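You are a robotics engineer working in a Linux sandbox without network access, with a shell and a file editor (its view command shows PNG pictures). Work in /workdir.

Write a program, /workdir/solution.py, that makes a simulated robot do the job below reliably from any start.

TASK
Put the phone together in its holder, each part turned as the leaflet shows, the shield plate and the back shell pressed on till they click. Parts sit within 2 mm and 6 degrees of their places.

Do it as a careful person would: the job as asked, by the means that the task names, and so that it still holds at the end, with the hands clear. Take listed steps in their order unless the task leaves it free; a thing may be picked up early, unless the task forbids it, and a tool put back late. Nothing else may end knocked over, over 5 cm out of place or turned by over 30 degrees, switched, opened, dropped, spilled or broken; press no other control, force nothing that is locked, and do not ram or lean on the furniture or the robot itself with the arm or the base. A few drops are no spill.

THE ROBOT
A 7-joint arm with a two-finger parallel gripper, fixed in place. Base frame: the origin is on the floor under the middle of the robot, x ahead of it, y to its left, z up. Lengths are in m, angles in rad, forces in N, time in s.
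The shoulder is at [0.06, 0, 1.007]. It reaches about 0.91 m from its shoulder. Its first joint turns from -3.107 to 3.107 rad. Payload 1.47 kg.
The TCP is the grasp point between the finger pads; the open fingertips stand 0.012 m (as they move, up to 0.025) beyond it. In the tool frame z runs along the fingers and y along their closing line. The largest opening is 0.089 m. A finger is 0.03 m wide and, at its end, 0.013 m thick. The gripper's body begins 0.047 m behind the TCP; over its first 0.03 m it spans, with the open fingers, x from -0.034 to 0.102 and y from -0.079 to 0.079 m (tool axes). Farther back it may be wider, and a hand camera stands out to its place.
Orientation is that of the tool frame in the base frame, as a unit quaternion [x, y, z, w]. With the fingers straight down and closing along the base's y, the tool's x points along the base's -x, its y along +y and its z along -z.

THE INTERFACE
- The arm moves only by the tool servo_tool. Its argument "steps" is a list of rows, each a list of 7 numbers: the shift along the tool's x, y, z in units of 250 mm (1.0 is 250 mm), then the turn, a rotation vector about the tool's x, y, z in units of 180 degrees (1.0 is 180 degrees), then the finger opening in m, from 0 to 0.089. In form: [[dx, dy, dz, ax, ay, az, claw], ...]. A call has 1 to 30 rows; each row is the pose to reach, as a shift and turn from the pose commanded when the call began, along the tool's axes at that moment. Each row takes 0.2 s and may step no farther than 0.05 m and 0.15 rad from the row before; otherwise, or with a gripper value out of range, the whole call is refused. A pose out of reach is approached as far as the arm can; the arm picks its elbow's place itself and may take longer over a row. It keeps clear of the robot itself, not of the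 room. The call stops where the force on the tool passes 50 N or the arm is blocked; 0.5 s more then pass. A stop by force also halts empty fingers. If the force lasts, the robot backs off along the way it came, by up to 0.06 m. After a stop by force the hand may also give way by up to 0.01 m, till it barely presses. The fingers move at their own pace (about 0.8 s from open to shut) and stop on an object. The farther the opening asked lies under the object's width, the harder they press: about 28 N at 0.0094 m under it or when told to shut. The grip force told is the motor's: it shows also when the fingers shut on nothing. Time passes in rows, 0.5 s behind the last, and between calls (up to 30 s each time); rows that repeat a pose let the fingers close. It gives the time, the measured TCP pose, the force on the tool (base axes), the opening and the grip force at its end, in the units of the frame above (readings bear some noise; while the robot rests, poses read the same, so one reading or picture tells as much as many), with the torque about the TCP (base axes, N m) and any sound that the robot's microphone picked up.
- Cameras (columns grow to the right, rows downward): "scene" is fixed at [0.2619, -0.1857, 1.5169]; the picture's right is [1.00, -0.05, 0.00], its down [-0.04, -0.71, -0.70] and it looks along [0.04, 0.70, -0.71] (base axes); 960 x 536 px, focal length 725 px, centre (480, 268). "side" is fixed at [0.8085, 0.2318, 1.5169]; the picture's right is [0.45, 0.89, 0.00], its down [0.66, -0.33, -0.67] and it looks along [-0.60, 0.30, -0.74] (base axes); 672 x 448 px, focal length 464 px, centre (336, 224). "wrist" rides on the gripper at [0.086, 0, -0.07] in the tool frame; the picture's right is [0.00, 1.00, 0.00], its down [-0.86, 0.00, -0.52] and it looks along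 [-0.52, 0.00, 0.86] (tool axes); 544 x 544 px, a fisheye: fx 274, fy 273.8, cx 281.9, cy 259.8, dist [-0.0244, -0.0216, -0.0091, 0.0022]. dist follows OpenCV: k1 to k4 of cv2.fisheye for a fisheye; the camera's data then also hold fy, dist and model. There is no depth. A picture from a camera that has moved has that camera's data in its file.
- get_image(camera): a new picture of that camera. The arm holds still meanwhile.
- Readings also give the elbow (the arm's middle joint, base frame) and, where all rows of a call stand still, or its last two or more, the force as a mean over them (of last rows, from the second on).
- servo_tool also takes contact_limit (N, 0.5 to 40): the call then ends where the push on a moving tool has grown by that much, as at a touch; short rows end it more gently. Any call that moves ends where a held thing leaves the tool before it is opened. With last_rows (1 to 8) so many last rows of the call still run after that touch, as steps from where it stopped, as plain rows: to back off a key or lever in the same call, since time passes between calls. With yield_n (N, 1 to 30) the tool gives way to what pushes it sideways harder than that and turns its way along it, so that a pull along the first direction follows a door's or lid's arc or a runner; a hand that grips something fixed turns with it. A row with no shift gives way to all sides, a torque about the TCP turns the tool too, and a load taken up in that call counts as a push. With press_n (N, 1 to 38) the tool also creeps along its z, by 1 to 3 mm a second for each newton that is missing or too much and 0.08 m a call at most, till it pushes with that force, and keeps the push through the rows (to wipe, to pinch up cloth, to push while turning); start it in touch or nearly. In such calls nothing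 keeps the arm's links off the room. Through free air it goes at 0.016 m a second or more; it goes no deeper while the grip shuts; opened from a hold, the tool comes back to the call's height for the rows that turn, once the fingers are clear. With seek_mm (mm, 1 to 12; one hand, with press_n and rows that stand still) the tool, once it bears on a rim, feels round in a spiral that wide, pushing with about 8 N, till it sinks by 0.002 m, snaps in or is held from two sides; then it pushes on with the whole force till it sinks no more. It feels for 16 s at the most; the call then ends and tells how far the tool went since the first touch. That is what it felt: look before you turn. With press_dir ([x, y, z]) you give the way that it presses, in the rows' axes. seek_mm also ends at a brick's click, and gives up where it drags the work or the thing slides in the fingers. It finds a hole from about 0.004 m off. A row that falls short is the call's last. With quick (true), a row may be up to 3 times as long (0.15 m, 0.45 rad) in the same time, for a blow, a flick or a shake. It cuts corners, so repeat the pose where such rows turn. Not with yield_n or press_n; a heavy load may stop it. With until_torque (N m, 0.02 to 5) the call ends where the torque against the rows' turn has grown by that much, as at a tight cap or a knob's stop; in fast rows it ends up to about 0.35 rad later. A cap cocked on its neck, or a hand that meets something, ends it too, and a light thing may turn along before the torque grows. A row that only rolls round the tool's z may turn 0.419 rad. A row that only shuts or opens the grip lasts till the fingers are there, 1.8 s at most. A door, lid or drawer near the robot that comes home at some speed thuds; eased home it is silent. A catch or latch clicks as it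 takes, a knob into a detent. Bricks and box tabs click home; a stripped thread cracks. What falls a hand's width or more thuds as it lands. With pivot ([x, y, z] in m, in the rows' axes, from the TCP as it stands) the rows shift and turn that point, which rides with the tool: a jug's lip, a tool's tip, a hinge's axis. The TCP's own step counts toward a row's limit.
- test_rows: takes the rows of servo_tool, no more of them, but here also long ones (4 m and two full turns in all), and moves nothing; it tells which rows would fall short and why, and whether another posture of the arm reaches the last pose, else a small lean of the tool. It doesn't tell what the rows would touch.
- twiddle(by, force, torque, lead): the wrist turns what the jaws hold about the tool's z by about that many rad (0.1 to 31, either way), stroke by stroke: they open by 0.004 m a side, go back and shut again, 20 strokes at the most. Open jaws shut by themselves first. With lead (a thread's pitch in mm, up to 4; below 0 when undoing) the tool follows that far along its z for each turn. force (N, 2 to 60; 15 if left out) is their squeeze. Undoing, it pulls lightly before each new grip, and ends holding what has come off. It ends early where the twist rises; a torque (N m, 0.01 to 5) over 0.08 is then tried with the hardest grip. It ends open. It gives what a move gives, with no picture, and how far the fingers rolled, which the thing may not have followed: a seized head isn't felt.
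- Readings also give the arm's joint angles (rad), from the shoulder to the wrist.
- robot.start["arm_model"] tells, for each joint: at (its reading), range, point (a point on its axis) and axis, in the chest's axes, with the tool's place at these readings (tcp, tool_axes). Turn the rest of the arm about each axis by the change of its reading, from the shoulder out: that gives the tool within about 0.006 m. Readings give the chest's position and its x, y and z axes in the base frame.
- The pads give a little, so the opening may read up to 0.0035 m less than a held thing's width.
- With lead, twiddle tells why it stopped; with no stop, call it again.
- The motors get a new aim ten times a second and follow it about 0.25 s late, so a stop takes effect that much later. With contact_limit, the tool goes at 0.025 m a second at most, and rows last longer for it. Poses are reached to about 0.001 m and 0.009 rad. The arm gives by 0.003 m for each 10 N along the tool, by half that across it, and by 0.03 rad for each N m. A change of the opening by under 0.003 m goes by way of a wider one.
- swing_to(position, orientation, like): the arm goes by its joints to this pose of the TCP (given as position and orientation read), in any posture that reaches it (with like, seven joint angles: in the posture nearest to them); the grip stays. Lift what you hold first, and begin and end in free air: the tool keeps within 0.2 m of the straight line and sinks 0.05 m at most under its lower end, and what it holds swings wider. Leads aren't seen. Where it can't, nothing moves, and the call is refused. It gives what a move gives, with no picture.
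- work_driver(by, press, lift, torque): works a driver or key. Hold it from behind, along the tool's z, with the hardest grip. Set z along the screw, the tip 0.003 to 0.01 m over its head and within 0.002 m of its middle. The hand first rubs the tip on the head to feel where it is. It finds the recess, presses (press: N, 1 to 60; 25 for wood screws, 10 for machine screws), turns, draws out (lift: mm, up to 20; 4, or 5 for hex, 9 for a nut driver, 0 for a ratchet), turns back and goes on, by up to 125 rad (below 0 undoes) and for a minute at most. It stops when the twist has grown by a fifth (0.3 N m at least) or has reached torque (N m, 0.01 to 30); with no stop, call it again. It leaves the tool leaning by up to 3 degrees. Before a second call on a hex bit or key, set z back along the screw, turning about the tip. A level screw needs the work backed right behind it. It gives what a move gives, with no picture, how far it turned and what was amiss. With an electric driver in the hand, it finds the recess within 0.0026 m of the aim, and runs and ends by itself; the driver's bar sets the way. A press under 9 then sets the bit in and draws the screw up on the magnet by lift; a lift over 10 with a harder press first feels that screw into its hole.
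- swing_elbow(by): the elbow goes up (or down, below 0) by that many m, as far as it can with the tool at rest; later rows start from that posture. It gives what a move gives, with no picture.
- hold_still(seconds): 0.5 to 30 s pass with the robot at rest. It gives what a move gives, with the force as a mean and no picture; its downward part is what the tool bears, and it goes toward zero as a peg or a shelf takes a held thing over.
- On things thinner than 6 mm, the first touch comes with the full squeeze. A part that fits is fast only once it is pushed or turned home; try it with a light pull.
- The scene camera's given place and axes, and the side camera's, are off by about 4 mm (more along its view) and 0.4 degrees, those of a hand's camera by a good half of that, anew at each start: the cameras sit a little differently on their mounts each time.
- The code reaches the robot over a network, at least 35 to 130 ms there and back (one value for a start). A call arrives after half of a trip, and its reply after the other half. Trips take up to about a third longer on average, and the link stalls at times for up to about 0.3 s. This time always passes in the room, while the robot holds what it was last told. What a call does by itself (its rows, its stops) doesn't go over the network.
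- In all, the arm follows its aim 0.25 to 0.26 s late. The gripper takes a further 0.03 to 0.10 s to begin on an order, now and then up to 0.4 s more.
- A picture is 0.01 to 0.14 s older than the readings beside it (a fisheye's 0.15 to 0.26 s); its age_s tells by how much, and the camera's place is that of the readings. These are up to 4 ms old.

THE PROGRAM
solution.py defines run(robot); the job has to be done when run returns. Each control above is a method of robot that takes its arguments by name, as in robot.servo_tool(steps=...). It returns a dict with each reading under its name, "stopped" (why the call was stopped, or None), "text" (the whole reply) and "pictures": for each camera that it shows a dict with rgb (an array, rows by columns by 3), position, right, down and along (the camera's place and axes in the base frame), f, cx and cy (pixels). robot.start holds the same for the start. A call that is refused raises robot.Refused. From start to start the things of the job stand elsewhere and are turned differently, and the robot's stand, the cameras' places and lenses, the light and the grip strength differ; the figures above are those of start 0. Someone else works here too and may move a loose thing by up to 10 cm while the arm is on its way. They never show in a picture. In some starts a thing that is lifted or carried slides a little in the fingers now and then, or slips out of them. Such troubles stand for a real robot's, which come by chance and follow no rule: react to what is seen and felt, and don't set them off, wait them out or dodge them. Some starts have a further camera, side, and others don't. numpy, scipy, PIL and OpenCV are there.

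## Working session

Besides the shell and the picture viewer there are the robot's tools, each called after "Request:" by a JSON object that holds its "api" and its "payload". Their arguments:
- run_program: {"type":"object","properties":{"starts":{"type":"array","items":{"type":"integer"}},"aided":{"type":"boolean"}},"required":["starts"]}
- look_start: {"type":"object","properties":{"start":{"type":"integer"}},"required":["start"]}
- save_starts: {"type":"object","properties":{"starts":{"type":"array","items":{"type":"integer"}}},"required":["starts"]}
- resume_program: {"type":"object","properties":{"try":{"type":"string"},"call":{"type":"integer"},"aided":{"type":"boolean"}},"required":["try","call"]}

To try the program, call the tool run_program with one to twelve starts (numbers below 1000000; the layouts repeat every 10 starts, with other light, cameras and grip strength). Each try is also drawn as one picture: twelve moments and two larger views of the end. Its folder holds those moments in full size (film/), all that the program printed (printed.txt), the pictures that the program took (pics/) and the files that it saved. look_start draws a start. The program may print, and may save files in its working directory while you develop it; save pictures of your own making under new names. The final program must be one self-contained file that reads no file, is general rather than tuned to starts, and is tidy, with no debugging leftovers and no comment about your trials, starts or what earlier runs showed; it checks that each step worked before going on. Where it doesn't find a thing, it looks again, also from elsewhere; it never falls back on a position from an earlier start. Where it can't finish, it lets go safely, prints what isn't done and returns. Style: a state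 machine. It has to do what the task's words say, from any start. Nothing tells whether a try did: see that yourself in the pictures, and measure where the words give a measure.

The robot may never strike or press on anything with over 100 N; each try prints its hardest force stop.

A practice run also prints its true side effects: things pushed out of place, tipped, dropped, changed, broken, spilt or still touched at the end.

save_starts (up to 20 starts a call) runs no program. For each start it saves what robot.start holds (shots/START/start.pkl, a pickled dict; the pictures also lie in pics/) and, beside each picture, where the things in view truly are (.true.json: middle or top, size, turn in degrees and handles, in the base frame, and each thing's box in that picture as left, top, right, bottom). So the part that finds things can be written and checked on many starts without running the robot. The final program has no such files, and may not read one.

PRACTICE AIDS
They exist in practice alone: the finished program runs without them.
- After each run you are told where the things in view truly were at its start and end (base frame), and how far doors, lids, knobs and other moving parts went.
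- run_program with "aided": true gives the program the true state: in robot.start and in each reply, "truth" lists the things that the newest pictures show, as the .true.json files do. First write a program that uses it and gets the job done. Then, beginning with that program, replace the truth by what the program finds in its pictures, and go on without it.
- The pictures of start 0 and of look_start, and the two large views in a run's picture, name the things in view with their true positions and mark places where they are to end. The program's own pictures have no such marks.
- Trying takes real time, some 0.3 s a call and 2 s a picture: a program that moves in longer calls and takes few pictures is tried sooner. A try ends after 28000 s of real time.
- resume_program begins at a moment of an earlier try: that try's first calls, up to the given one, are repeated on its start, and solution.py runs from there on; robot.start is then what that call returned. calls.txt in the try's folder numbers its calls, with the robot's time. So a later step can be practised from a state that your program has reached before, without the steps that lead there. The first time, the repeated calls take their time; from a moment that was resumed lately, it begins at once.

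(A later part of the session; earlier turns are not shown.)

```bash
cd /workdir/dev; cat s1_geom.py s2_models.py s3b_bench.py
```

```text
"""Put the phone together in its holder, in the order of the leaflet.

Lengths are in mm and poses are 4 x 4 matrices in the base frame, unless a name says otherwise.
"""
import collections
import dataclasses
import functools
import itertools
import re

import cv2
import numpy as np
from scipy.spatial.transform import Rotation

UP = np.array([0.0, 0.0, 1.0])


# ---------------------------------------------------------------------------- poses

def pose(position=(0, 0, 0), rotvec=(0, 0, 0)):
    out = np.eye(4)
    out[:3, :3] = cv2.Rodrigues(np.asarray(rotvec, float))[0]
    out[:3, 3] = position
    return out


def shift(x=0.0, y=0.0, z=0.0):
    return pose((x, y, z))


def turn(axis, degrees):
    return pose(rotvec=np.radians(degrees) * np.eye(3)["xyz".index(axis)])


def inverse(a):
    out = np.eye(4)
    out[:3, :3] = a[:3, :3].T
    out[:3, 3] = -a[:3, :3].T @ a[:3, 3]
    return out


def apply(a, points):
    return np.asarray(points, float) @ a[:3, :3].T + a[:3, 3]


def twist(a):
    """Shift and rotation vector of a pose."""
    return np.concatenate([a[:3, 3], Rotation.from_matrix(a[:3, :3]).as_rotvec()])


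def unit(v):
    return np.asarray(v, float) / max(np.linalg.norm(v), 1e-9)


def heading(a):
    return np.degrees(np.arctan2(a[1, 0], a[0, 0]))


def lean(a):
    """Angle in degrees between a thing's own z and the vertical."""
    return np.degrees(np.arccos(np.clip(a[2, 2], -1, 1)))


def wrap(degrees):
    return (degrees + 180) % 360 - 180


def adjoint(a):
    """Carries a twist from a's own axes into the axes that a is given in."""
    out = np.zeros((6, 6))
    out[:3, :3] = out[3:, 3:] = a[:3, :3]
    out[:3, 3:] = np.cross(a[:3, 3], a[:3, :3].T).T
    return out


# ---------------------------------------------------------------------------- shapes

def rounded(x0, x1, y0, y1, radius=0.0):
    """Counter-clockwise outline of a rectangle with round corners."""
    radius = min(radius, (x1 - x0) / 2 - 0.01, (y1 - y0) / 2 - 0.01)
    arc = np.linspace(0, 90, 5) if radius > 0.3 else np.array([45.0])
    radius = radius if radius > 0.3 else 0.0
    corners = [(x1 - radius, y1 - radius), (x0 + radius, y1 - radius),
               (x0 + radius, y0 + radius), (x1 - radius, y0 + radius)]
    return np.array([(x + radius * np.cos(a), y + radius * np.sin(a))
                     for k, (x, y) in enumerate(corners) for a in np.radians(arc + 90 * k)])


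class Shape:
    """A body made of upright slabs.

    A row is (material, x0, x1, y0, y1, z0, z1, corner radius). A slab without thickness is a
    print on a face, and a "hole" is cut through the slab before it.
    """

    def __init__(self, rows):
        self.rows = rows
        self.starts, self.ends, self.edge_face = [], [], []
        self.normals, self.offsets, self.face_patch, self.patches = [], [], [], []
        slabs = []
        for material, x0, x1, y0, y1, z0, z1, radius in rows:
            outline = rounded(x0, x1, y0, y1, radius)
            if material == "hole":
                slabs[-1][1].append(outline[::-1])
            else:
                slabs.append((material, [outline], z0, z1))
        for slab in slabs:
            self._add_slab(*slab)
        for name in ("starts", "ends", "edge_face", "normals", "offsets", "face_patch"):
            setattr(self, name, np.array(getattr(self, name)))
        self.low, self.high = self.starts.min(0), self.starts.max(0)
        self.size, self.middle = self.high - self.low, (self.high + self.low) / 2
        self.corners = np.array(np.meshgrid(*zip(self.low, self.high))).reshape(3, -1).T

    def _add_slab(self, material, loops, z0, z1):
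        def at(loop, z):
            return np.column_stack([loop, np.full(len(loop), z)])

        self._add_face([at(loop, z1) for loop in loops], UP, (material, "top"))
        if z1 - z0 < 0.05:
            return
        self._add_face([at(loop, z0) for loop in loops], -UP, (material, "bottom"))
        for loop in loops:
            for a, b in zip(loop, np.roll(loop, -1, 0)):
                normal = unit([b[1] - a[1], a[0] - b[0], 0])
                quarter = round(np.degrees(np.arctan2(normal[1], normal[0])) / 90) % 4
                wall = np.array([[*a, z0], [*b, z0], [*b, z1], [*a, z1]])
                self._add_face([wall], normal, (material, quarter))

    def _add_face(self, loops, normal, patch):
        if patch not in self.patches:
            self.patches.append(patch)
        for loop in loops:
            self.starts.extend(loop)
            self.ends.extend(np.roll(loop, -1, 0))
            self.edge_face.extend([len(self.normals)] * len(loop))
        self.normals.append(normal)
        self.offsets.append(normal @ loops[0][0])
        self.face_patch.append(self.patches.index(patch))


def runs(counts):
    """0 .. n-1 for each n of counts, end to end."""
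    return np.arange(counts.sum()) - np.repeat(np.cumsum(counts) - counts, counts)


def rasterise(shape, placed, focal, centre, size):
    """Draws a shape, placed in a pinhole camera's axes: patch number + 1 and 1 / depth per pixel."""
    width, height = size
    normals = shape.normals @ placed[:3, :3].T
    offsets = shape.offsets + normals @ placed[:3, 3]
    keep = offsets[shape.edge_face] < -1e-3
    face = shape.edge_face[keep]
    a, b = (apply(placed, p[keep]) for p in (shape.starts, shape.ends))
    a, b = (focal * p[:, :2] / np.maximum(p[:, 2:], 5.0) + centre for p in (a, b))
    first, last = (np.clip(np.ceil(pick(a[:, 1], b[:, 1])), 0, height).astype(int)
                   for pick in (np.minimum, np.maximum))
    edge = np.repeat(np.arange(len(a)), last - first)
    row = first[edge] + runs(last - first)
    a, b, face = a[edge], b[edge], face[edge]
    column = a[:, 0] + (row - a[:, 1]) * (b[:, 0] - a[:, 0]) / (b[:, 1] - a[:, 1])
    column = np.clip(np.ceil(column), 0, width).astype(np.int64)
    crossings = np.sort((face * height + row) * (width + 1) + column)
    face, pixel = np.divmod(crossings[::2], height * (width + 1))
    row, column = np.divmod(pixel, width + 1)
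    length = crossings[1::2] - crossings[::2]
    plane = normals[face] / offsets[face, None] * 2.0 ** 36
    near = (plane[:, 0] * (column - centre[0]) + plane[:, 1] * (row - centre[1])) / focal + plane[:, 2]
    along = runs(length)
    keys = (np.repeat(near.astype(np.int64) * 256 + shape.face_patch[face] + 1, length)
            + np.repeat((plane[:, 0] / focal).astype(np.int64) * 256, length) * along)
    buffer = np.zeros(width * height, np.int64)
    np.maximum.at(buffer, np.repeat(row * width + column, length) + along, keys)
    buffer = buffer.reshape(height, width)
    return buffer & 255, buffer.astype(np.float32) * np.float32(2.0 ** -44)


def draw_flat(shape, placed, half, pitch):
    """Patch number + 1 and z of a shape seen from far above, on a grid of rows along y about the origin."""
    far, count = 6000.0, int(half / pitch)
    seen = np.diag([1.0, 1.0, -1.0, 1.0]) @ shift(z=-far) @ placed
    patch, near = rasterise(shape, seen, far / pitch, (count, count), (2 * count + 1,) * 2)
    return patch, far - 1 / np.maximum(near, 0.5 / far)


# ---------------------------------------------------------------------------- the kit

def disc(material, x, y, radius, z0, z1):
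    return material, x - radius, x + radius, y - radius, y + radius, z0, z1, radius


def block(material, x, y, length, width, z0, z1, radius=0.0):
    return material, x - length / 2, x + length / 2, y - width / 2, y + width / 2, z0, z1, radius


# Usual colour of each material where the trays read 140, and the spread of its log brightness.
TRAY_GREY = 140.0
COLOURS = {
    "black": ((58, 58, 58), 0.33), "glass": ((38, 38, 44), 0.35), "blue": ((47, 76, 130), 0.2),
    "brass": ((115, 108, 84), 0.35), "gold": ((165, 138, 72), 0.3), "green": ((51, 83, 63), 0.25),
    "mesh": ((145, 145, 143), 0.25), "navy": ((66, 78, 145), 0.3), "red": ((180, 78, 74), 0.22),
    "silver": ((171, 170, 167), 0.18), "slate": ((61, 77, 121), 0.2), "steel": ((140, 140, 138), 0.42),
    "violet": ((60, 65, 116), 0.22), "white": ((228, 218, 210), 0.2), "yellow": ((218, 162, 49), 0.2),
    "mat": ((52, 122, 145), 0.3), "tray": ((135, 135, 135), 0.2), "shade": ((85, 85, 85), 0.35),
    "floor": ((115, 115, 117), 0.35)}

# Parts are drawn as they lie in the phone: x along it, away from its cameras, and z up.
SHAPES = {
    "logic board": Shape([
        block("green", 0, 0, 33.5, 37.9, 0, 0.9, 4), ("steel", -14.47, 4.0, -16.59, 1.82, 0.9, 2.3, 0),
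        ("steel", -14.41, -3.02, 4.95, 15.77, 0.9, 2.3, 0), ("black", 0.13, 8.92, 6.01, 14.96, 0.9, 2.0, 0),
        ("gold", 11.55, 14.51, -3.11, 5.72, 0.9, 1.9, 0), ("gold", 11.55, 14.51, -15.11, -6.28, 0.9, 1.9, 0)]),
    "camera block": Shape([
        block("steel", 0, 0, 25.5, 11.34, 0, 4.55, 0.8),
        *[disc("black", x, 0, 3.56, 4.55, 5.2) for x in (-8.42, 0, 8.42)],
        *[disc("glass", x, 0, 2.3, 5.22, 5.22) for x in (-8.42, 0, 8.42)]]),
    "port board": Shape([
        block("blue", 0, 0, 20, 38, 0, 0.75, 4.2), ("steel", 2.65, 9.59, 2.76, 11.02, 0.75, 1.7, 0),
        ("gold", -8.02, -5.14, -11.9, -2.03, 0.75, 1.65, 0)]),
    "coin motor": Shape([disc("brass", 0, 0, 4.95, 0, 3.3), disc("black", 0, 0, 3.84, 3.5, 3.5)]),
    "loudspeaker": Shape([
        block("black", 0, 0, 19.9, 37.9, 0, 2.45, 4), ("silver", -6.05, 5.9, -14.93, 0.91, 2.47, 2.47, 0),
        ("mesh", -4.76, 4.61, -13.64, -0.38, 2.49, 2.49, 0), ("gold", -7.03, -3.04, 12.54, 15.51, 2.47, 2.47, 0),
        ("gold", -7.03, -3.04, 8.03, 10.99, 2.47, 2.47, 0)]),
    "pouch cell": Shape([
        block("black", 0, 0, 65, 51.8, 0, 3.9, 1.75), ("yellow", -32.33, -23.96, -24.5, 24.5, 3.92, 3.92, 0),
        ("white", 10.11, 28.55, -20.05, -6.03, 3.92, 3.92, 0), ("mesh", 11.08, 26.73, -19.1, -7.06, 3.94, 3.94, 0)]),
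    "shield plate": Shape([
        ("slate", -62.1, -20, -26.15, 13.62, 0, 0.85, 4.2), ("slate", -62.1, -20, 0, 13.62, 0, 0.85, 0),
        ("slate", -30.39, 42.25, -26.15, 26.15, 0, 0.85, 0), ("black", 30, 62.1, -26.15, 26.15, 0, 0.83, 4.2),
        ("steel", -25.99, 42.25, -25.26, 25.26, 0.87, 0.87, 0), disc("violet", -38.92, 0, 5.83, 0.87, 0.87)]),
    "back shell": Shape([
        block("navy", 0, 0, 131.9, 60, 0, 3.7, 7.9), ("black", -58.64, -30.74, 13.74, 26.41, 3.7, 4.0, 5),
        disc("white", -53.15, 9.03, 1.87, 3.72, 3.72), disc("violet", -39.15, 0, 5.9, 3.72, 3.72)]),
    "sim carrier": Shape([
        ("red", -7.52, 7.52, -13.39, 13.49, 0, 1.2, 2.5), ("red", -8.35, 8.35, -13.49, -12.15, -0.6, 2.0, 0),
        ("white", -4.43, 4.43, -5.17, 7.25, 1.22, 1.22, 0), ("gold", -3.57, 3.57, -3.15, 5.33, 1.24, 1.24, 0)])}
ORDER = list(SHAPES)
LOGIC, CAMERA, PORT, MOTOR, SPEAKER, CELL, SHIELD, SHELL, SIM = ORDER
CLIPPED = SHIELD, SHELL

# The most misfit that a true match of each part leaves.
MISFIT_LIMIT = {LOGIC: 0.55, CAMERA: 0.48, PORT: 0.62, MOTOR: 0.62, SPEAKER: 0.42, CELL: 0.68, SHIELD: 0.65,
                SHELL: 0.68, SIM: 0.45}
FRAME_MISFIT_LIMIT = 0.6

# Places in the phone, from the middle of the frame's underside.
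SEATS = {LOGIC: (-45.2, -7.05, 3.99), CAMERA: (-44.55, 20.23, 1.88), PORT: (51.9, -7.05, 2.03),
         MOTOR: (52.15, 19.5, 3.3), SPEAKER: (51.9, -7.05, 3.7), CELL: (6.78, 0, 2.03),
         SHIELD: (0, 0, 6.8), SHELL: (0, 0, 4.85), SIM: (-45.8, -17.85, 1.5)}
SHELL_HOLLOW = 3.0
SLOT_WALL, SIM_LET_GO, SIM_NOSE = -29.8, -16.5, np.array([0, 13.49, 0.6])
FRAME = Shape([
    block("rim", 0, 0, 131.74, 59.82, 0, 4.85, 8.1), block("hole", 0, 0, 124.96, 53.22, 0, 0, 4.3),
    block("lip", 0, 0, 128.38, 56.72, 4.85, 7.78, 6.4), block("hole", 0, 0, 124.96, 53.22, 0, 0, 4.3),
    ("logic floor", -62.48, -27.93, -26.61, 12.5, 3.99, 3.99, 3.0),
    ("rib", -62.48, -27.93, -26.61, 12.5, 3.89, 3.89, 0),
    ("camera floor", -62.48, -27.93, 12.5, 26.61, 1.88, 1.88, 0),
    ("cell floor", -27.93, 41.35, -26.61, 26.61, 2.03, 2.03, 0),
    ("port floor", 41.35, 62.48, -26.61, 14.04, 2.03, 2.03, 0),
    ("rib", -27.93, -26.6, -26.61, 26.61, 1, 6.72, 0), ("rib", 40.16, 41.35, -26.61, 26.61, 1, 6.72, 0),
    ("rib", -62.48, -27.93, 12.5, 13.85, 1, 6.72, 0),
    ("rib", -62.48, -58.16, 13.85, 26.61, 1, 6.83, 0), ("rib", -30.95, -27.93, 13.85, 26.61, 1, 6.83, 0),
    ("rib", 41.35, 62.48, 12.5, 26.61, 1, 6.72, 0), ("hole", 46.68, 57.61, 14.04, 24.97, 0, 0, 0),
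    ("motor floor", 46.68, 57.61, 14.04, 24.97, 3.79, 3.79, 0)])

# The mat and what stands on it, each from the middle of the mat's surface under it.
MAT_SIZE, HOLDER_SIZE = (660, 340), (170, 84)
FRAME_HEIGHT, TRAY_HEIGHT, STAND_HEIGHT = 26.5, 2.5, 11.5
HOLDER = Shape([
    block("steel", 0, 0, *HOLDER_SIZE, 0, 4, 6), block("steel", 0, 0, 146, 46, 4, 20),
    *[block("black", x, y, 7.5, 6, 4, 31.8) for x, y in ((-48, 33), (0, 33), (48, 33), (-26, -33), (48, -33))],
    *[block("black", x, 0, 7, 31, 20, 31.8) for x in (-69.5, 69.5)]])
TRAYS = {
    (150, 200): {LOGIC: (-45, 65, 23.6, 26.5), CAMERA: (40, 65, 17.9, 8), PORT: (-45, -8, 14, 26.6),
                 SPEAKER: (40, -8, 14, 26.6), MOTOR: (-45, -75, 7, 7), SIM: (40, -75, 9.2, 17)},
    (150, 250): {SHELL: (0, 92, 100, 40), SHIELD: (0, -2, 95, 26), CELL: (0, -92, 50, 38)}}


# ---------------------------------------------------------------------------- the hand

HAND_CAMERA = shift(85.7, 0, -70) @ turn("y", -31.16) @ turn("z", 90)
LENS_CIRCLE, PALM_EDGE = 1.02, 0.56
WIDE_OPEN, SHOULDER_X, MOST_SWIVEL = 89.0, 60.0, 168.0
STILL, SPRING = 5, 0.3


def tip_reach(opening):
    """How far the fingertips stand beyond the TCP."""
    return float(np.interp(opening, [0, 10, 20, 40, 60, 75, 89], [24.6, 25.0, 25.1, 24.0, 21.0, 17.1, 12.0]))


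def hand_silhouette(opening):
    """Boxes in the tool's axes that cover the fingers in the hand camera's picture."""
    tip, half = tip_reach(opening), opening / 2
    return [box for side in (-1, 1) for box in (
        ((-16, side * (half - 0.2), tip - 40), (16, side * (half + 8), tip + 0.6)),
        ((-16, side * (half + 4), tip - 40), (16, side * (half + 15), tip - 10)),
        ((-15, side * (half - 1), -50), (15, side * (half + 30), tip - 40)))]


# ---------------------------------------------------------------------------- finding the bench

def from_above(view, centre, half, pitch):
    """Colours of a level square in rows along y, and where the view shows it."""
    axis = np.arange(-int(half / pitch), int(half / pitch) + 1) * pitch
    points = np.stack([*np.meshgrid(axis, axis), np.zeros((len(axis),) * 2)], -1) + centre
    return view.sample(apply(inverse(view.camera), points))


def mat_map(view, centre, half, pitch):
    """1 where a level square has the mat's colour, -1 where it has another, 0 where it is unseen."""
    rgb, clear = from_above(view, centre, half, pitch)
    _, red, blue = np.moveaxis(hues(rgb), -1, 0)
    return np.where((red < -0.35) & (blue > -0.05) & (blue < 0.42), 1, -1).astype(np.float32) * clear


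def find_rectangle(signs, centre, half, pitch, size, border):
    """The best place for a rectangle that is 1 inside and -1 round about, and its score up to 1."""
    reach = np.ceil((np.hypot(*size) / 2 + border) / pitch)
    x, y = np.meshgrid(*[np.arange(-reach, reach + 1) * pitch] * 2)
    best = (-1.0, None)
    for yaw in np.arange(0, 180, 3.0):
        along, across = apply(turn("z", -yaw), np.stack([x, y, 0 * x], -1))[..., :2].transpose(2, 0, 1)
        outside = np.maximum(np.abs(along) - size[0] / 2, np.abs(across) - size[1] / 2)
        inner, outer = (outside < 0) & (outside > -1.5 * border), (outside > 0) & (outside < border)
        kernel = (inner / inner.sum() - outer / outer.sum()).astype(np.float32) / 2
        _, score, _, (column, row) = cv2.minMaxLoc(cv2.filter2D(signs, -1, kernel, borderType=cv2.BORDER_CONSTANT))
        if score > best[0]:
            best = score, pose(centre + [column * pitch - half, row * pitch - half, 0]) @ turn("z", yaw)
    return best


def find_mat(views):
    """The mat lies at the height where the views agree on it. Returns its pose or None."""
    def agreement(height):
        maps = np.array([mat_map(view, height * UP, 1000, 10) for view in views])
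        votes, against = (maps > 0).sum(0), (maps < 0).sum(0)
        return (votes > 1).sum() / (((votes > 0) & (votes + against > 1)).sum() + 100)

    centre = max(np.arange(500, 1000, 5), key=agreement) * UP
    signs = np.sign(sum(mat_map(view, centre, 1000, 8) for view in views) + 0.5 * np.max(
        [mat_map(view, centre, 1000, 8) > 0 for view in views], 0)).astype(np.float32)
    score, mat = find_rectangle(signs, centre, 1000, 8, MAT_SIZE, 25)
    return mat if score > 0.4 else None


def find_plates(views, mat):
    """Rough poses of the holder and the trays by their sizes; those not seen are left out."""
    centre = mat[:3, 3]
    signs = -np.sign(sum(mat_map(view, centre, 420, 3) for view in views))
    found = {size: find_rectangle(signs, centre, 420, 3, size, 12) for size in (HOLDER_SIZE, *TRAYS)}
    return {size: where for size, (score, where) in found.items() if score > 0.6}


def tray_shape(size, stands=()):
    return Shape([block("tray", 0, 0, *size, 0, TRAY_HEIGHT, 6),
                  *[block("tray", *stand, TRAY_HEIGHT, STAND_HEIGHT) for stand in stands]])


class Bench:
    """Where the frame, the trays and the parts are. A part whose place is unknown is not in `parts`."""

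    def __init__(self, mat, frame):
        self.frame = frame
        self.level = frame[2, 3] - FRAME_HEIGHT
        self.mat = pose([*mat[:2, 3], self.level]) @ turn("z", heading(mat))
        self.trays, self.stands, self.parts = {}, {}, {}

    def add_tray(self, size, rough, views):
        facing = heading(self.frame) + wrap(2 * (heading(rough) - heading(self.frame))) / 2
        rough = pose([*rough[:2, 3], self.level]) @ turn("z", facing)
        tray, _ = refine(tray_shape(size), rough, views, (6, 2.5), (rough, [10, 10, 0.01, 1e-4, 1e-4, 0.1]), rounds=5)
        self.trays[size] = tray_shape(size, TRAYS[size].values()), tray
        self.stands.update({name: tray @ shift(x, y, STAND_HEIGHT) for name, (x, y, _, _) in TRAYS[size].items()})

    def seat(self, name):
        return self.frame @ shift(*SEATS[name])

    def in_frame(self, placed):
        x, y, z = apply(inverse(self.frame), placed[:3, 3])
        return abs(x) < FRAME.high[0] and abs(y) < FRAME.high[1] and z > -2

    def things(self, without=None):
        """Shapes and poses of all that is known to be on the mat."""
        return [(HOLDER, self.frame @ shift(z=-FRAME_HEIGHT)), (FRAME, self.frame), *self.trays.values(),
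                *[(SHAPES[name], where) for name, where in self.parts.items() if name != without]]


class Relief:
    """The heights of all that is known on the bench, in a square about a centre."""

    def __init__(self, bench, centre, half, without=None, pitch=0.5):
        self.centre, self.pitch, self.count = np.array([*centre[:2], 0.0]), pitch, int(half / pitch)
        self.heights = np.full((2 * self.count + 1,) * 2, bench.level, np.float32)
        for shape, where in bench.things(without):
            local = pose(-self.centre - bench.level * UP) @ where
            if np.linalg.norm(local[:2, 3]) < 1.42 * half + np.linalg.norm(shape.size) / 2:
                self.heights = np.maximum(self.heights, draw_flat(shape, local, half, pitch)[1] + bench.level)
        self.grown = {0: self.heights}

    @property
    def points(self):
        axis = np.arange(-self.count, self.count + 1) * self.pitch
        return np.stack([*np.meshgrid(axis, axis), self.heights], -1) + self.centre

    def at(self, points, margin=0):
        """The greatest height within a margin of each point; the least, if the margin is below 0."""
        if margin not in self.grown:
            round_about = cv2.getStructuringElement(cv2.MORPH_ELLIPSE, (2 * round(abs(margin) / self.pitch) + 1,) * 2)
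            self.grown[margin] = (cv2.dilate if margin > 0 else cv2.erode)(self.heights, round_about)
        cells = np.clip((points - self.centre)[..., :2] / self.pitch + self.count + 0.5, 0, 2 * self.count).astype(int)
        return self.grown[margin][cells[..., 1], cells[..., 0]]
```

```bash
cd /workdir/dev; cat s3_vis.py s3c_parts.py
```

```text
# ---------------------------------------------------------------------------- pictures

def blur(image, sigma):
    return cv2.GaussianBlur(image, (0, 0), sigma).reshape(image.shape)


def hues(rgb):
    """Log brightness, and log red and log blue against green."""
    logs = np.log(np.maximum(rgb, 0) + 20.0)
    return np.stack([logs.mean(-1), logs[..., 0] - logs[..., 1], logs[..., 2] - logs[..., 1]], -1)


class View:
    """A picture and the pose of its camera. The hand camera's mount error is kept in `mount`."""

    def __init__(self, picture, mount=None, opening=None, gain=1.0):
        self.data = picture
        self.rgb = np.asarray(picture["rgb"], np.float32) * np.float32(gain)
        axes = np.column_stack([picture[k] for k in ("right", "down", "along")])
        self.told = pose(1000 * np.asarray(picture["position"]), Rotation.from_matrix(axes).as_rotvec())
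        self.mount = np.eye(4) if mount is None else mount
        self.clear = np.ones(self.rgb.shape[:2], np.float32)
        if opening is not None:
            self._mask_hand(opening)

    @property
    def camera(self):
        return self.told @ self.mount

    def pixels(self, points):
        """Where points, given in the camera's axes, lie in the picture."""
        data = self.data
        x, y, z = np.moveaxis(points, -1, 0)
        if data.get("model") == "fisheye":
            radius = np.hypot(x, y) + 1e-9
            angle = np.minimum(np.arctan2(radius, z), 1.4)
            scale = angle * np.polyval([*data["dist"][::-1], 1.0], angle ** 2) / radius
        else:
            scale = 1 / np.maximum(z, 1e-3)
        return np.stack([data["cx"] + data["f"] * scale * x,
                         data["cy"] + data.get("fy", data["f"]) * scale * y], -1).astype(np.float32)

    def sample(self, points, smooth=0.0):
        """Colours at a grid of points in the camera's axes, and whether they can be seen."""
        where = self.pixels(points)
        rgb = blur(self.rgb, smooth) if smooth > 0.3 else self.rgb
        return (cv2.remap(rgb, where, None, cv2.INTER_CUBIC, borderMode=cv2.BORDER_REPLICATE),
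                (cv2.remap(self.clear, where, None, cv2.INTER_LINEAR) > 0.99) & (points[..., 2] > 0))

    def _mask_hand(self, opening):
        rows, columns = np.indices(self.clear.shape)
        rows, columns = (rows - self.data["cy"]) / self.data["f"], (columns - self.data["cx"]) / self.data["f"]
        self.clear[(np.hypot(rows, columns) > LENS_CIRCLE) | (rows > PALM_EDGE)] = 0
        from_tool = inverse(HAND_CAMERA @ self.mount)
        for low, high in hand_silhouette(opening):
            grid = np.array(np.meshgrid(*np.linspace(low, high, 5).T)).reshape(3, -1).T
            hull = cv2.convexHull(self.pixels(apply(from_tool, grid)))
            cv2.fillConvexPoly(self.clear, np.round(hull).astype(np.int32), 0)


class Window:
    """A piece of a view as a pinhole camera aimed at a thing would see it."""

    FINE = 3

    def __init__(self, view, shape, placed, margin, step=1.0):
        seen = inverse(view.camera) @ placed
        corners = apply(seen, shape.corners)
        z = unit(sum(map(unit, corners)))
        y = unit(np.cross(z, seen[:3, 0] + 0.09 * seen[:3, 1]))
        self.view, self.aim = view, np.eye(4)
        self.aim[:3, :3] = np.column_stack([np.cross(y, z), y, z])
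        self.focal = view.data["f"] / step
        corners = corners @ self.aim[:3, :3]
        flat = self.focal * np.clip(corners[:, :2] / np.maximum(corners[:, 2:], 5.0), -1.3, 1.3)
        self.pitch = max(corners[:, 2].mean(), 5.0) / self.focal
        border = margin / self.pitch + 3
        self.centre = np.ceil(border - flat.min(0))
        self.size = np.ceil(flat.max(0) + border + self.centre).astype(int)
        x, y = np.meshgrid(*[(np.arange(n) - c) / self.focal for n, c in zip(self.size, self.centre)])
        self.rays = np.stack([x, y, np.ones_like(x)], -1).astype(np.float32)
        self.rgb, self.clear = view.sample(self.rays @ self.aim[:3, :3].T, 0.45 * (step - 1))

    @property
    def camera(self):
        return self.view.camera @ self.aim

    def draw(self, shape, placed, fine=FINE):
        return rasterise(shape, inverse(self.camera) @ placed, self.focal * fine,
                         (self.centre + 0.5) * fine - 0.5, self.size * fine)

    def hide(self, shape, placed, others):
        """Leaves out the pixels where other things stand in front of the shape."""
        own = cv2.dilate(self.draw(shape, placed, 1)[1], np.ones((5, 5), np.uint8))
        for other, where in others:
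            near = self.draw(other, where, 1)[1]
            front = (own > 0) & (near > own * 1.004)
            self.clear &= cv2.dilate(front.astype(np.uint8), np.ones((3, 3), np.uint8)) == 0


class Match:
    """How a shape at a pose compares with a window; each face's colour is taken from the picture."""

    def __init__(self, window, shape, placed):
        width, height = window.size
        fine, count = window.FINE, len(shape.patches) + 1
        patch, near = window.draw(shape, placed)
        seen = np.flatnonzero(np.bincount(patch.ravel(), minlength=count) + (np.arange(count) == 0))
        number = np.zeros(count, np.int64)
        number[seen] = np.arange(len(seen))
        cell = np.arange(width * height).reshape(height, width).repeat(fine, 0).repeat(fine, 1)
        cover = np.bincount((cell * len(seen) + number[patch]).ravel(), minlength=width * height * len(seen))
        cover = blur(cover.reshape(height, width, -1).astype(np.float32) / fine ** 2, 0.9)
        image = blur(window.rgb, 0.55)
        clear = cv2.erode(window.clear.astype(np.uint8), np.ones((3, 3), np.uint8)) > 0

        behind = (clear & (cover[..., 0] > 0.97)).astype(np.float32)[..., None]
        backdrop = ((blur(image * behind, 2.0) + 1e-4 * image) / (blur(behind, 2.0) + 1e-4))
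        own = clear & (cover[..., 0] < 0.9)
        shares = cover[own][:, 1:]
        rest = (image - backdrop * cover[..., :1])[own]
        usual = np.array([COLOURS.get(shape.patches[k - 1][0], COLOURS["black"])[0] for k in seen[1:]], float)
        usual = usual.reshape(-1, 3)
        colours = np.linalg.solve(shares.T @ shares + 0.3 * np.eye(len(usual)), shares.T @ rest + 0.3 * usual)
        colours = np.clip(colours, 0, 290).astype(np.float32)
        area = shares.sum(0) * [shape.patches[k - 1][1] == "top" for k in seen[1:]] + 1e-6
        found, wanted = (hues(c) - np.average(hues(c), 0, area) for c in (colours, usual))
        self.pattern = (area @ (found * wanted).sum(1) + 0.3) / (area @ (wanted ** 2).sum(1) + 0.3)
        drawn = cover[..., 1:] @ colours + backdrop * cover[..., :1]

        near = cv2.dilate(near, np.ones((fine, fine), np.uint8))[fine // 2::fine, fine // 2::fine]
        near = cv2.dilate(np.ascontiguousarray(near), np.ones((5, 5), np.uint8))
        used = clear & (near > 0)
        mask = used.astype(np.float32)[..., None]
        norm = blur(mask, 2.5) + 1e-4

        def detail(values):
            return (values - blur(values * mask, 2.5) / norm) * mask

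        slopes = []
        for order in ((1, 0), (0, 1)):
            moving = cv2.Sobel(drawn, -1, *order, ksize=1) - cv2.Sobel(backdrop, -1, *order, ksize=1) * cover[..., :1]
            slopes.append(detail(moving / 2)[used])
        error, total = detail(image - drawn), detail(image)
        weight = 1 / (1 + blur((error ** 2).sum(-1), 1.0)[used] / 500)
        point = window.rays[used] / near[used, None]
        x, y, _ = window.rays[used].T
        one, zero = np.ones_like(x), np.zeros_like(x)
        flows = [np.column_stack(d) * (window.focal * near[used, None]) for d in ((one, zero, -x), (zero, one, -y))]
        flows = [np.hstack([f, np.cross(point, f)]) for f in flows]
        jacobian = -sum(s[:, :, None] * f[:, None, :] for s, f in zip(slopes, flows)).reshape(-1, 6)
        jacobian = jacobian @ adjoint(inverse(window.camera) @ placed)
        weighted = jacobian.T * np.repeat(weight, 3) / 2000
        self.information = weighted @ jacobian
        self.gradient = weighted @ error[used].ravel()
        self.detail, self.unexplained = (np.sqrt((v[used] ** 2).sum(-1) + 25).astype(float) - 5 for v in (total, error))
        self.detail, self.unexplained = (v.sum() * window.pitch ** 2 for v in (self.detail, self.unexplained))
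        self.visible = own.sum() / max((cover[..., 0] < 0.9).sum(), 1)
        self.drawn, self.error, self.weight, self.used = drawn, error, weight, used


def refine(shape, placed, views, steps=(2.5, 1.0), prior=None, others=(), rounds=8):
    """Moves a pose till the shape matches the views; returns it with the last matches.

    `prior` is a pose and the spread (mm, rad; in its own axes) that is allowed around it.
    """
    matches = []
    for step in steps:
        windows = [Window(view, shape, placed, 2.0 * step + 1, step) for view in views]
        for window in windows:
            if others:
                window.hide(shape, placed, others)
        for _ in range(rounds):
            matches = [Match(window, shape, placed) for window in windows]
            damping = np.diag([0.3] * 3 + [30.0] * 3)
            information = sum(m.information for m in matches) + damping
            gradient = sum(m.gradient for m in matches)
            if prior is not None:
                stiffness = 1 / np.square(prior[1])
                information = information + np.diag(stiffness)
                gradient = gradient + stiffness * twist(inverse(placed) @ prior[0])
            change = 1.3 * np.linalg.solve(information, gradient)
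            travel = np.abs(apply(pose(change[:3], change[3:]), shape.corners) - shape.corners).max()
            change *= min(1.0, 1.2 * step / max(travel, 1e-6))
            placed = placed @ pose(change[:3], change[3:])
            if travel < 0.04 * step ** 2:
                break
    return placed, matches


def misfit(matches):
    """The share of the pictures' detail that the drawn shape leaves unexplained; the worst may be glare."""
    shares = sorted((m.unexplained + 1) / (m.detail + 1e-3) + max(0.0, 0.5 - m.pattern) + (m.visible < 0.15)
                    for m in matches)
    return float(np.mean(shares[:max(1, len(shares) - 1)]))


def calibrate(shape, placed, views, steps=(4.0, 2.0, 1.0), rounds=5):
    """Finds a level thing's pose and the hand camera's mount error from views all round it."""
    mount = views[0].mount
    for step in steps:
        windows = [Window(view, shape, placed, 2.0 * step + 2, step) for view in views]
        for _ in range(rounds):
            stiffness = 1 / np.square([50, 50, 50, 1e-4, 1e-4, 1, 3, 3, 3, 0.006, 0.006, 0.006])
            information = np.diag(stiffness)
            gradient = -stiffness * np.concatenate([np.zeros(6), twist(mount)])
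            matches = [Match(window, shape, placed) for window in windows]
            for view, match in zip(views, matches):
                chain = np.hstack([np.eye(6), -adjoint(inverse(placed) @ view.camera)])
                information += chain.T @ match.information @ chain
                gradient += chain.T @ match.gradient
            change = 1.2 * np.linalg.solve(information, gradient)
            placed, mount = placed @ pose(change[:3], change[3:6]), mount @ pose(change[6:9], change[9:])
            for view in views:
                view.mount = mount
            if np.abs(change[[0, 1, 2, 6, 7, 8]]).max() < 0.03 * step:
                break
    return placed, mount, matches


# ---------------------------------------------------------------------------- finding parts

UPRIGHT = [np.eye(4)] * 4 + [turn(axis, a) for axis in "xy" for a in (-30, 30)]
OVERTURNED = [turn(axis, a) for axis in "xy" for a in (-80, 80)] + [turn("x", 180)] * 2


def usual_hues(material):
    return hues(np.array(COLOURS[material][0], float))


def likelihood(colours, material):
    """How densely a material gives these colours, with a floor for glare and the unforeseen."""
    middle = usual_hues(material)
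    spread = np.array([COLOURS[material][1], *[0.04 + 0.17 * np.hypot(*middle[1:])] * 2])
    distance = (((colours - middle) / spread).astype(np.float32) ** 2).sum(-1)
    return np.exp(-0.5 * distance) / np.float32(15.75 * spread.prod()) + 2.0


def material_of(patch):
    material, side = patch
    if material == "tray" and side != "top":
        return "shade"
    return material if material in COLOURS else "floor" if "floor" in material else "black"


@functools.cache
def skin(shape):
    """Points spread over a shape's outside, about its middle: their places, normals and materials."""
    pitch = np.sqrt(shape.size[0] * shape.size[1]) / 13
    points, normals, materials = [], [], []
    for side in [turn("x", a) for a in (0, 90, 180, 270)] + [turn("y", a) for a in (90, 270)]:
        patch, height = draw_flat(shape, side @ pose(-shape.middle), shape.size.max() / 2 + pitch, pitch)
        row, column = np.nonzero(patch)
        flat = (np.column_stack([column, row]) - len(patch) // 2) * pitch
        points.extend(apply(inverse(side), np.column_stack([flat, height[row, column]])))
        normals.extend([side[2, :3]] * len(row))
        materials.extend(shape.patches[k - 1][0] for k in patch[row, column])
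    return np.array(points, np.float32), np.array(normals, np.float32), np.array(materials)


class Overlook:
    """A level square of a view, with the odds that each pixel shows a material and not the known scene."""

    def __init__(self, view, bench, name, centre, half, pitch):
        self.eye = view.camera[:3, 3]
        self.focal = (self.eye[2] - centre[2]) / pitch
        self.centre = (self.eye - centre)[:2] / pitch + int(half / pitch)
        rgb, clear = from_above(view, centre, half, pitch)
        colours, names = hues(rgb), list(COLOURS)
        known, self.near = np.full(clear.shape, -1), np.zeros(clear.shape, np.float32)
        corners = apply(bench.mat, np.pad(rounded(-0.5, 0.5, -0.5, 0.5) * MAT_SIZE, ((0, 0), (0, 1))))
        outline = np.round((corners - centre)[:, :2] / pitch + int(half / pitch)).astype(np.int32)
        known[cv2.fillConvexPoly(np.zeros(clear.shape, np.uint8), outline, 1) > 0] = names.index("mat")
        for shape, where in bench.things(name):
            seen = np.diag([1.0, 1.0, -1.0, 1.0]) @ pose(-self.eye) @ where
            patch, near = rasterise(shape, seen, self.focal, self.centre, clear.shape)
            numbers = np.array([0] + [names.index(material_of(p)) for p in shape.patches])
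            known, self.near = np.where(near > self.near, numbers[patch], known), np.maximum(near, self.near)
        clear &= known >= 0
        usual = np.full(clear.shape, 2.0, np.float32)
        for number in np.unique(known[clear]):
            there = cv2.dilate((known == number).astype(np.uint8), np.ones((3, 3), np.uint8)) > 0
            usual[there] = np.maximum(usual[there], likelihood(colours[there], names[number]))

        _, normals, materials = skin(SHAPES[name])
        average = (np.mean([usual_hues(m) for m in materials[normals[:, 2] > 0.5]], 0) + usual_hues("tray")) / 2
        mask = clear.astype(np.float32)[..., None]
        wide = 0.25 * np.sqrt(SHAPES[name].size[:2].prod()) / pitch
        contrast = colours - blur(colours * mask, wide) / (blur(mask, wide) + 1e-3)
        strange = np.clip(12 / np.sqrt(usual), 1.0, 6.0)
        self.odds = np.array([clear * (np.clip(np.log(likelihood(colours, m) / usual), -2.5, 1.5)
                                       + np.clip(2.5 * strange * (contrast @ (usual_hues(m) - average)), -3, 3))
                              for m in np.unique(materials)], np.float32)
        self.odds[:, [0, -1]] = self.odds[:, :, [0, -1]] = 0

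    def cells(self, offsets):
        """Row and column of points that are given from the eye, and whether nothing known hides them."""
        depth = np.maximum(-offsets[..., 2:], 5.0)
        cells = np.clip(self.focal * offsets[..., :2] / depth + self.centre + 0.5, 0, len(self.near) - 1).astype(int)
        row, column = cells[..., 1], cells[..., 0]
        return row, column, (depth[..., 0] - 1.0) * self.near[row, column] < 1


class Search:
    """Makes guesses at a part's pose from its colours, leaving out what known things account for."""

    def __init__(self, bench, name, views, centre, half):
        self.shape = SHAPES[name]
        self.points, self.normals, materials = skin(self.shape)
        self.material = np.unique(materials, return_inverse=True)[1]
        centre = np.array([*centre[:2], bench.level + 8])
        room, pitch = half + self.shape.size.max() / 2 + 25, 0.55 + self.shape.size.max() / 150
        self.overlooks = [Overlook(view, bench, name, centre, room, pitch) for view in views]
        self.places = Relief(bench, centre, half, name, 2.0).points.reshape(-1, 3) + self.shape.size[2] * UP
        self.spread = 0.22 * np.sqrt(self.shape.size[:2].prod()) / pitch
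        self.level = bench.level

    def score(self, turns, middles):
        """Mean odds over the part's face and the views, for each of these attitudes and places."""
        total = np.zeros(len(turns))
        turned = self.points @ turns.transpose(0, 2, 1).astype(np.float32)
        for overlook in self.overlooks:
            offsets = (middles - overlook.eye).astype(np.float32)
            toward = -np.einsum("nij,ni->nj", turns, offsets) / np.linalg.norm(offsets, axis=1, keepdims=True)
            facing = toward @ self.normals.T
            which, point = np.nonzero(facing > 0.05)
            row, column, free = overlook.cells(turned[which, point] + offsets[which])
            odds = np.where(free, overlook.odds[self.material[point], row, column], -0.3)
            total += np.bincount(which, odds * facing[which, point], len(turns))
        return total / (len(self.overlooks) * (self.normals[:, 2] > 0.5).sum())

    def support(self, placed):
        return self.score(placed[None, :3, :3], apply(placed, self.shape.middle)[None])[0]

    def seeds(self, count):
        """Places, apart from each other, that have all of the part's colours round them."""
        shares = np.sqrt(np.bincount(self.material, self.normals[:, 2] + 1.2))
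        votes = 0
        for overlook in self.overlooks:
            cells = overlook.cells(self.places - overlook.eye)[:2]
            for share, odds in zip(shares, overlook.odds):
                votes = votes + share * np.sqrt(blur(np.maximum(odds - 1, 0), self.spread)[cells] + 1e-6)
        chosen = []
        for _ in range(count):
            chosen.append(self.places[np.argmax(votes)])
            votes[np.linalg.norm((self.places - chosen[-1])[:, :2], axis=1) < 0.5 * self.shape.size.max() + 6] = -1
        return chosen

    def guesses(self, seed, attitudes, level=False):
        """Lets many guesses wander uphill from a seed, dropping the worse; returns a few unlike ones."""
        free = 0.0 if level else 1.0
        dice = np.random.default_rng(0)
        turns = np.array([(turn("z", yaw + 5 * k) @ attitude)[:3, :3]
                          for k, attitude in enumerate(attitudes) for yaw in range(0, 360, 20)])
        middles, scores = np.tile(seed, (len(turns), 1)), np.full(len(turns), -np.inf)
        size = 1.2 + self.shape.size.max() / 14
        for keep, tries, stride in ((70, 8, 1), (36, 10, 0.7), (20, 16, 0.5), (12, 24, 0.35), (10, 30, 0.2)):
            count = len(turns) * tries
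            wobble = Rotation.from_rotvec(dice.normal(0, 0.16 * stride, (count, 3)) * [free, free, 1]).as_matrix()
            new_turns = wobble @ np.repeat(turns, tries, 0)
            new_middles = np.repeat(middles, tries, 0) + dice.normal(0, stride, (count, 3)) * [size, size, 3 * free]
            lowest = self.level + 0.4 * np.abs(new_turns[:, 2]) @ self.shape.size
            new_middles[:, 2] = np.maximum(new_middles[:, 2], lowest)
            new_scores = self.score(new_turns, new_middles)
            best = new_scores.reshape(-1, tries).argmax(1) + tries * np.arange(len(turns))
            better = new_scores[best] > scores
            for old, new in ((turns, new_turns), (middles, new_middles), (scores, new_scores)):
                old[better] = new[best[better]]
            order = np.argsort(-scores)[:keep]
            turns, middles, scores = turns[order], middles[order], scores[order]
        unlike = [k for k in range(len(turns)) if all(np.trace(turns[j].T @ turns[k]) < 2.7 for j in range(k))]
        return [(scores[k], pose(middles[k], Rotation.from_matrix(turns[k]).as_rotvec()) @ pose(-self.shape.middle))
                for k in unlike[:3]]


def flipped(name, placed):
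    middle = pose(SHAPES[name].middle)
    return placed @ middle @ turn("z", 180) @ inverse(middle)


def fit(bench, name, guess, views, spread=None, coarse=True):
    """Refines a guess at a part's pose, within a spread if one is given; returns the pose and its misfit."""
    shape = SHAPES[name]
    step = 1.5 if shape.size.max() > 50 else 1.0
    others = [(other, where) for other, where in bench.things(name)
              if np.linalg.norm((where - guess)[:3, 3]) < (np.linalg.norm(other.size) + shape.size.max()) / 2 + 20]
    placed, matches = refine(shape, guess, views, (2 * step, step) if coarse else (step,),
                             None if spread is None else (guess, spread), others)
    return placed, misfit(matches)


def rests(bench, name, placed):
    """Whether a part at this pose bears on something known, neither sunk in it nor in the air."""
    shape = SHAPES[name]
    points = apply(placed, skin(shape)[0] + shape.middle)
    ground = Relief(bench, apply(placed, shape.middle), shape.size.max() / 2 + 12, name)
    sunk = -np.percentile(points[:, 2] - ground.at(points, -2), 3)
    return sunk < 2 + SHELL_HOLLOW * (name == SHELL) and (points[:, 2] - ground.at(points, 2)).min() < 2.5


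def lies_flat(bench, name, placed):
    """The level pose on what is under a part, if the measured pose is about that; else None."""
    shape = SHAPES[name]
    middle = apply(placed, shape.middle)
    level = pose(middle) @ turn("z", heading(placed)) @ pose(-shape.middle)
    under = Relief(bench, middle, shape.size[:2].min() / 4, name).heights.max() - level[2, 3]
    rise = shape.size[:2].max() * np.sin(np.radians(min(lean(placed), 90)))
    return level @ shift(z=under) if abs(under) < 2.2 and rise < 2.6 + shape.size.max() / 30 else None


def locate(bench, name, views, centre, half):
    """Searches a square for a part, the likely places first. Returns its pose or None."""
    search = Search(bench, name, views, centre, half)
    shape, limit = SHAPES[name], MISFIT_LIMIT[name]

    def guesses():
        if np.abs(bench.stands[name][:2, 3] - centre[:2]).max() < half:
            yield search.guesses(apply(bench.stands[name], shape.middle), UPRIGHT[:4], level=True)[:2]
        for seed in search.seeds(4):
            yield sorted(search.guesses(seed, UPRIGHT) + search.guesses(seed, OVERTURNED), key=lambda g: -g[0])[:3]

    found = []
    for group in guesses():
        for score, guess in group:
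            if score > 0:
                placed, left = fit(bench, name, guess, views)
                if left < limit and search.support(placed) > 0 and rests(bench, name, placed):
                    found.append((left + 0.3 * limit * (lean(placed) > 100), left, placed))
        if any(left < 0.8 * limit and lies_flat(bench, name, placed) is not None for _, left, placed in found):
            break
    if not found:
        return None
    _, left, placed = min(found, key=lambda entry: entry[0])
    other, other_left = fit(bench, name, flipped(name, placed), views)
    return other if other_left < 0.95 * left and rests(bench, name, other) else placed


def seat_error(bench, name):
    """How far a part is from its seat: sideways, in degrees of turn, and upward at its highest corner."""
    shape, off = SHAPES[name], inverse(bench.seat(name)) @ bench.parts[name]
    turned = 0.0 if name == MOTOR else wrap(2 * heading(off)) / 2 if name == CAMERA else heading(off)
    rim = skin(shape)[0] + shape.middle
    return np.linalg.norm(apply(off, shape.middle)[:2] - shape.middle[:2]), turned, (apply(off, rim) - rim)[:, 2].max()


def seated(bench, name):
    sideways, turned, high = seat_error(bench, name)
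    if name in CLIPPED:
        return sideways < 1.1 and abs(turned) < 1.0 and high < 2.6
    return name != SIM and sideways < 1.3 and abs(turned) < 3.5 and high < 1.5
```

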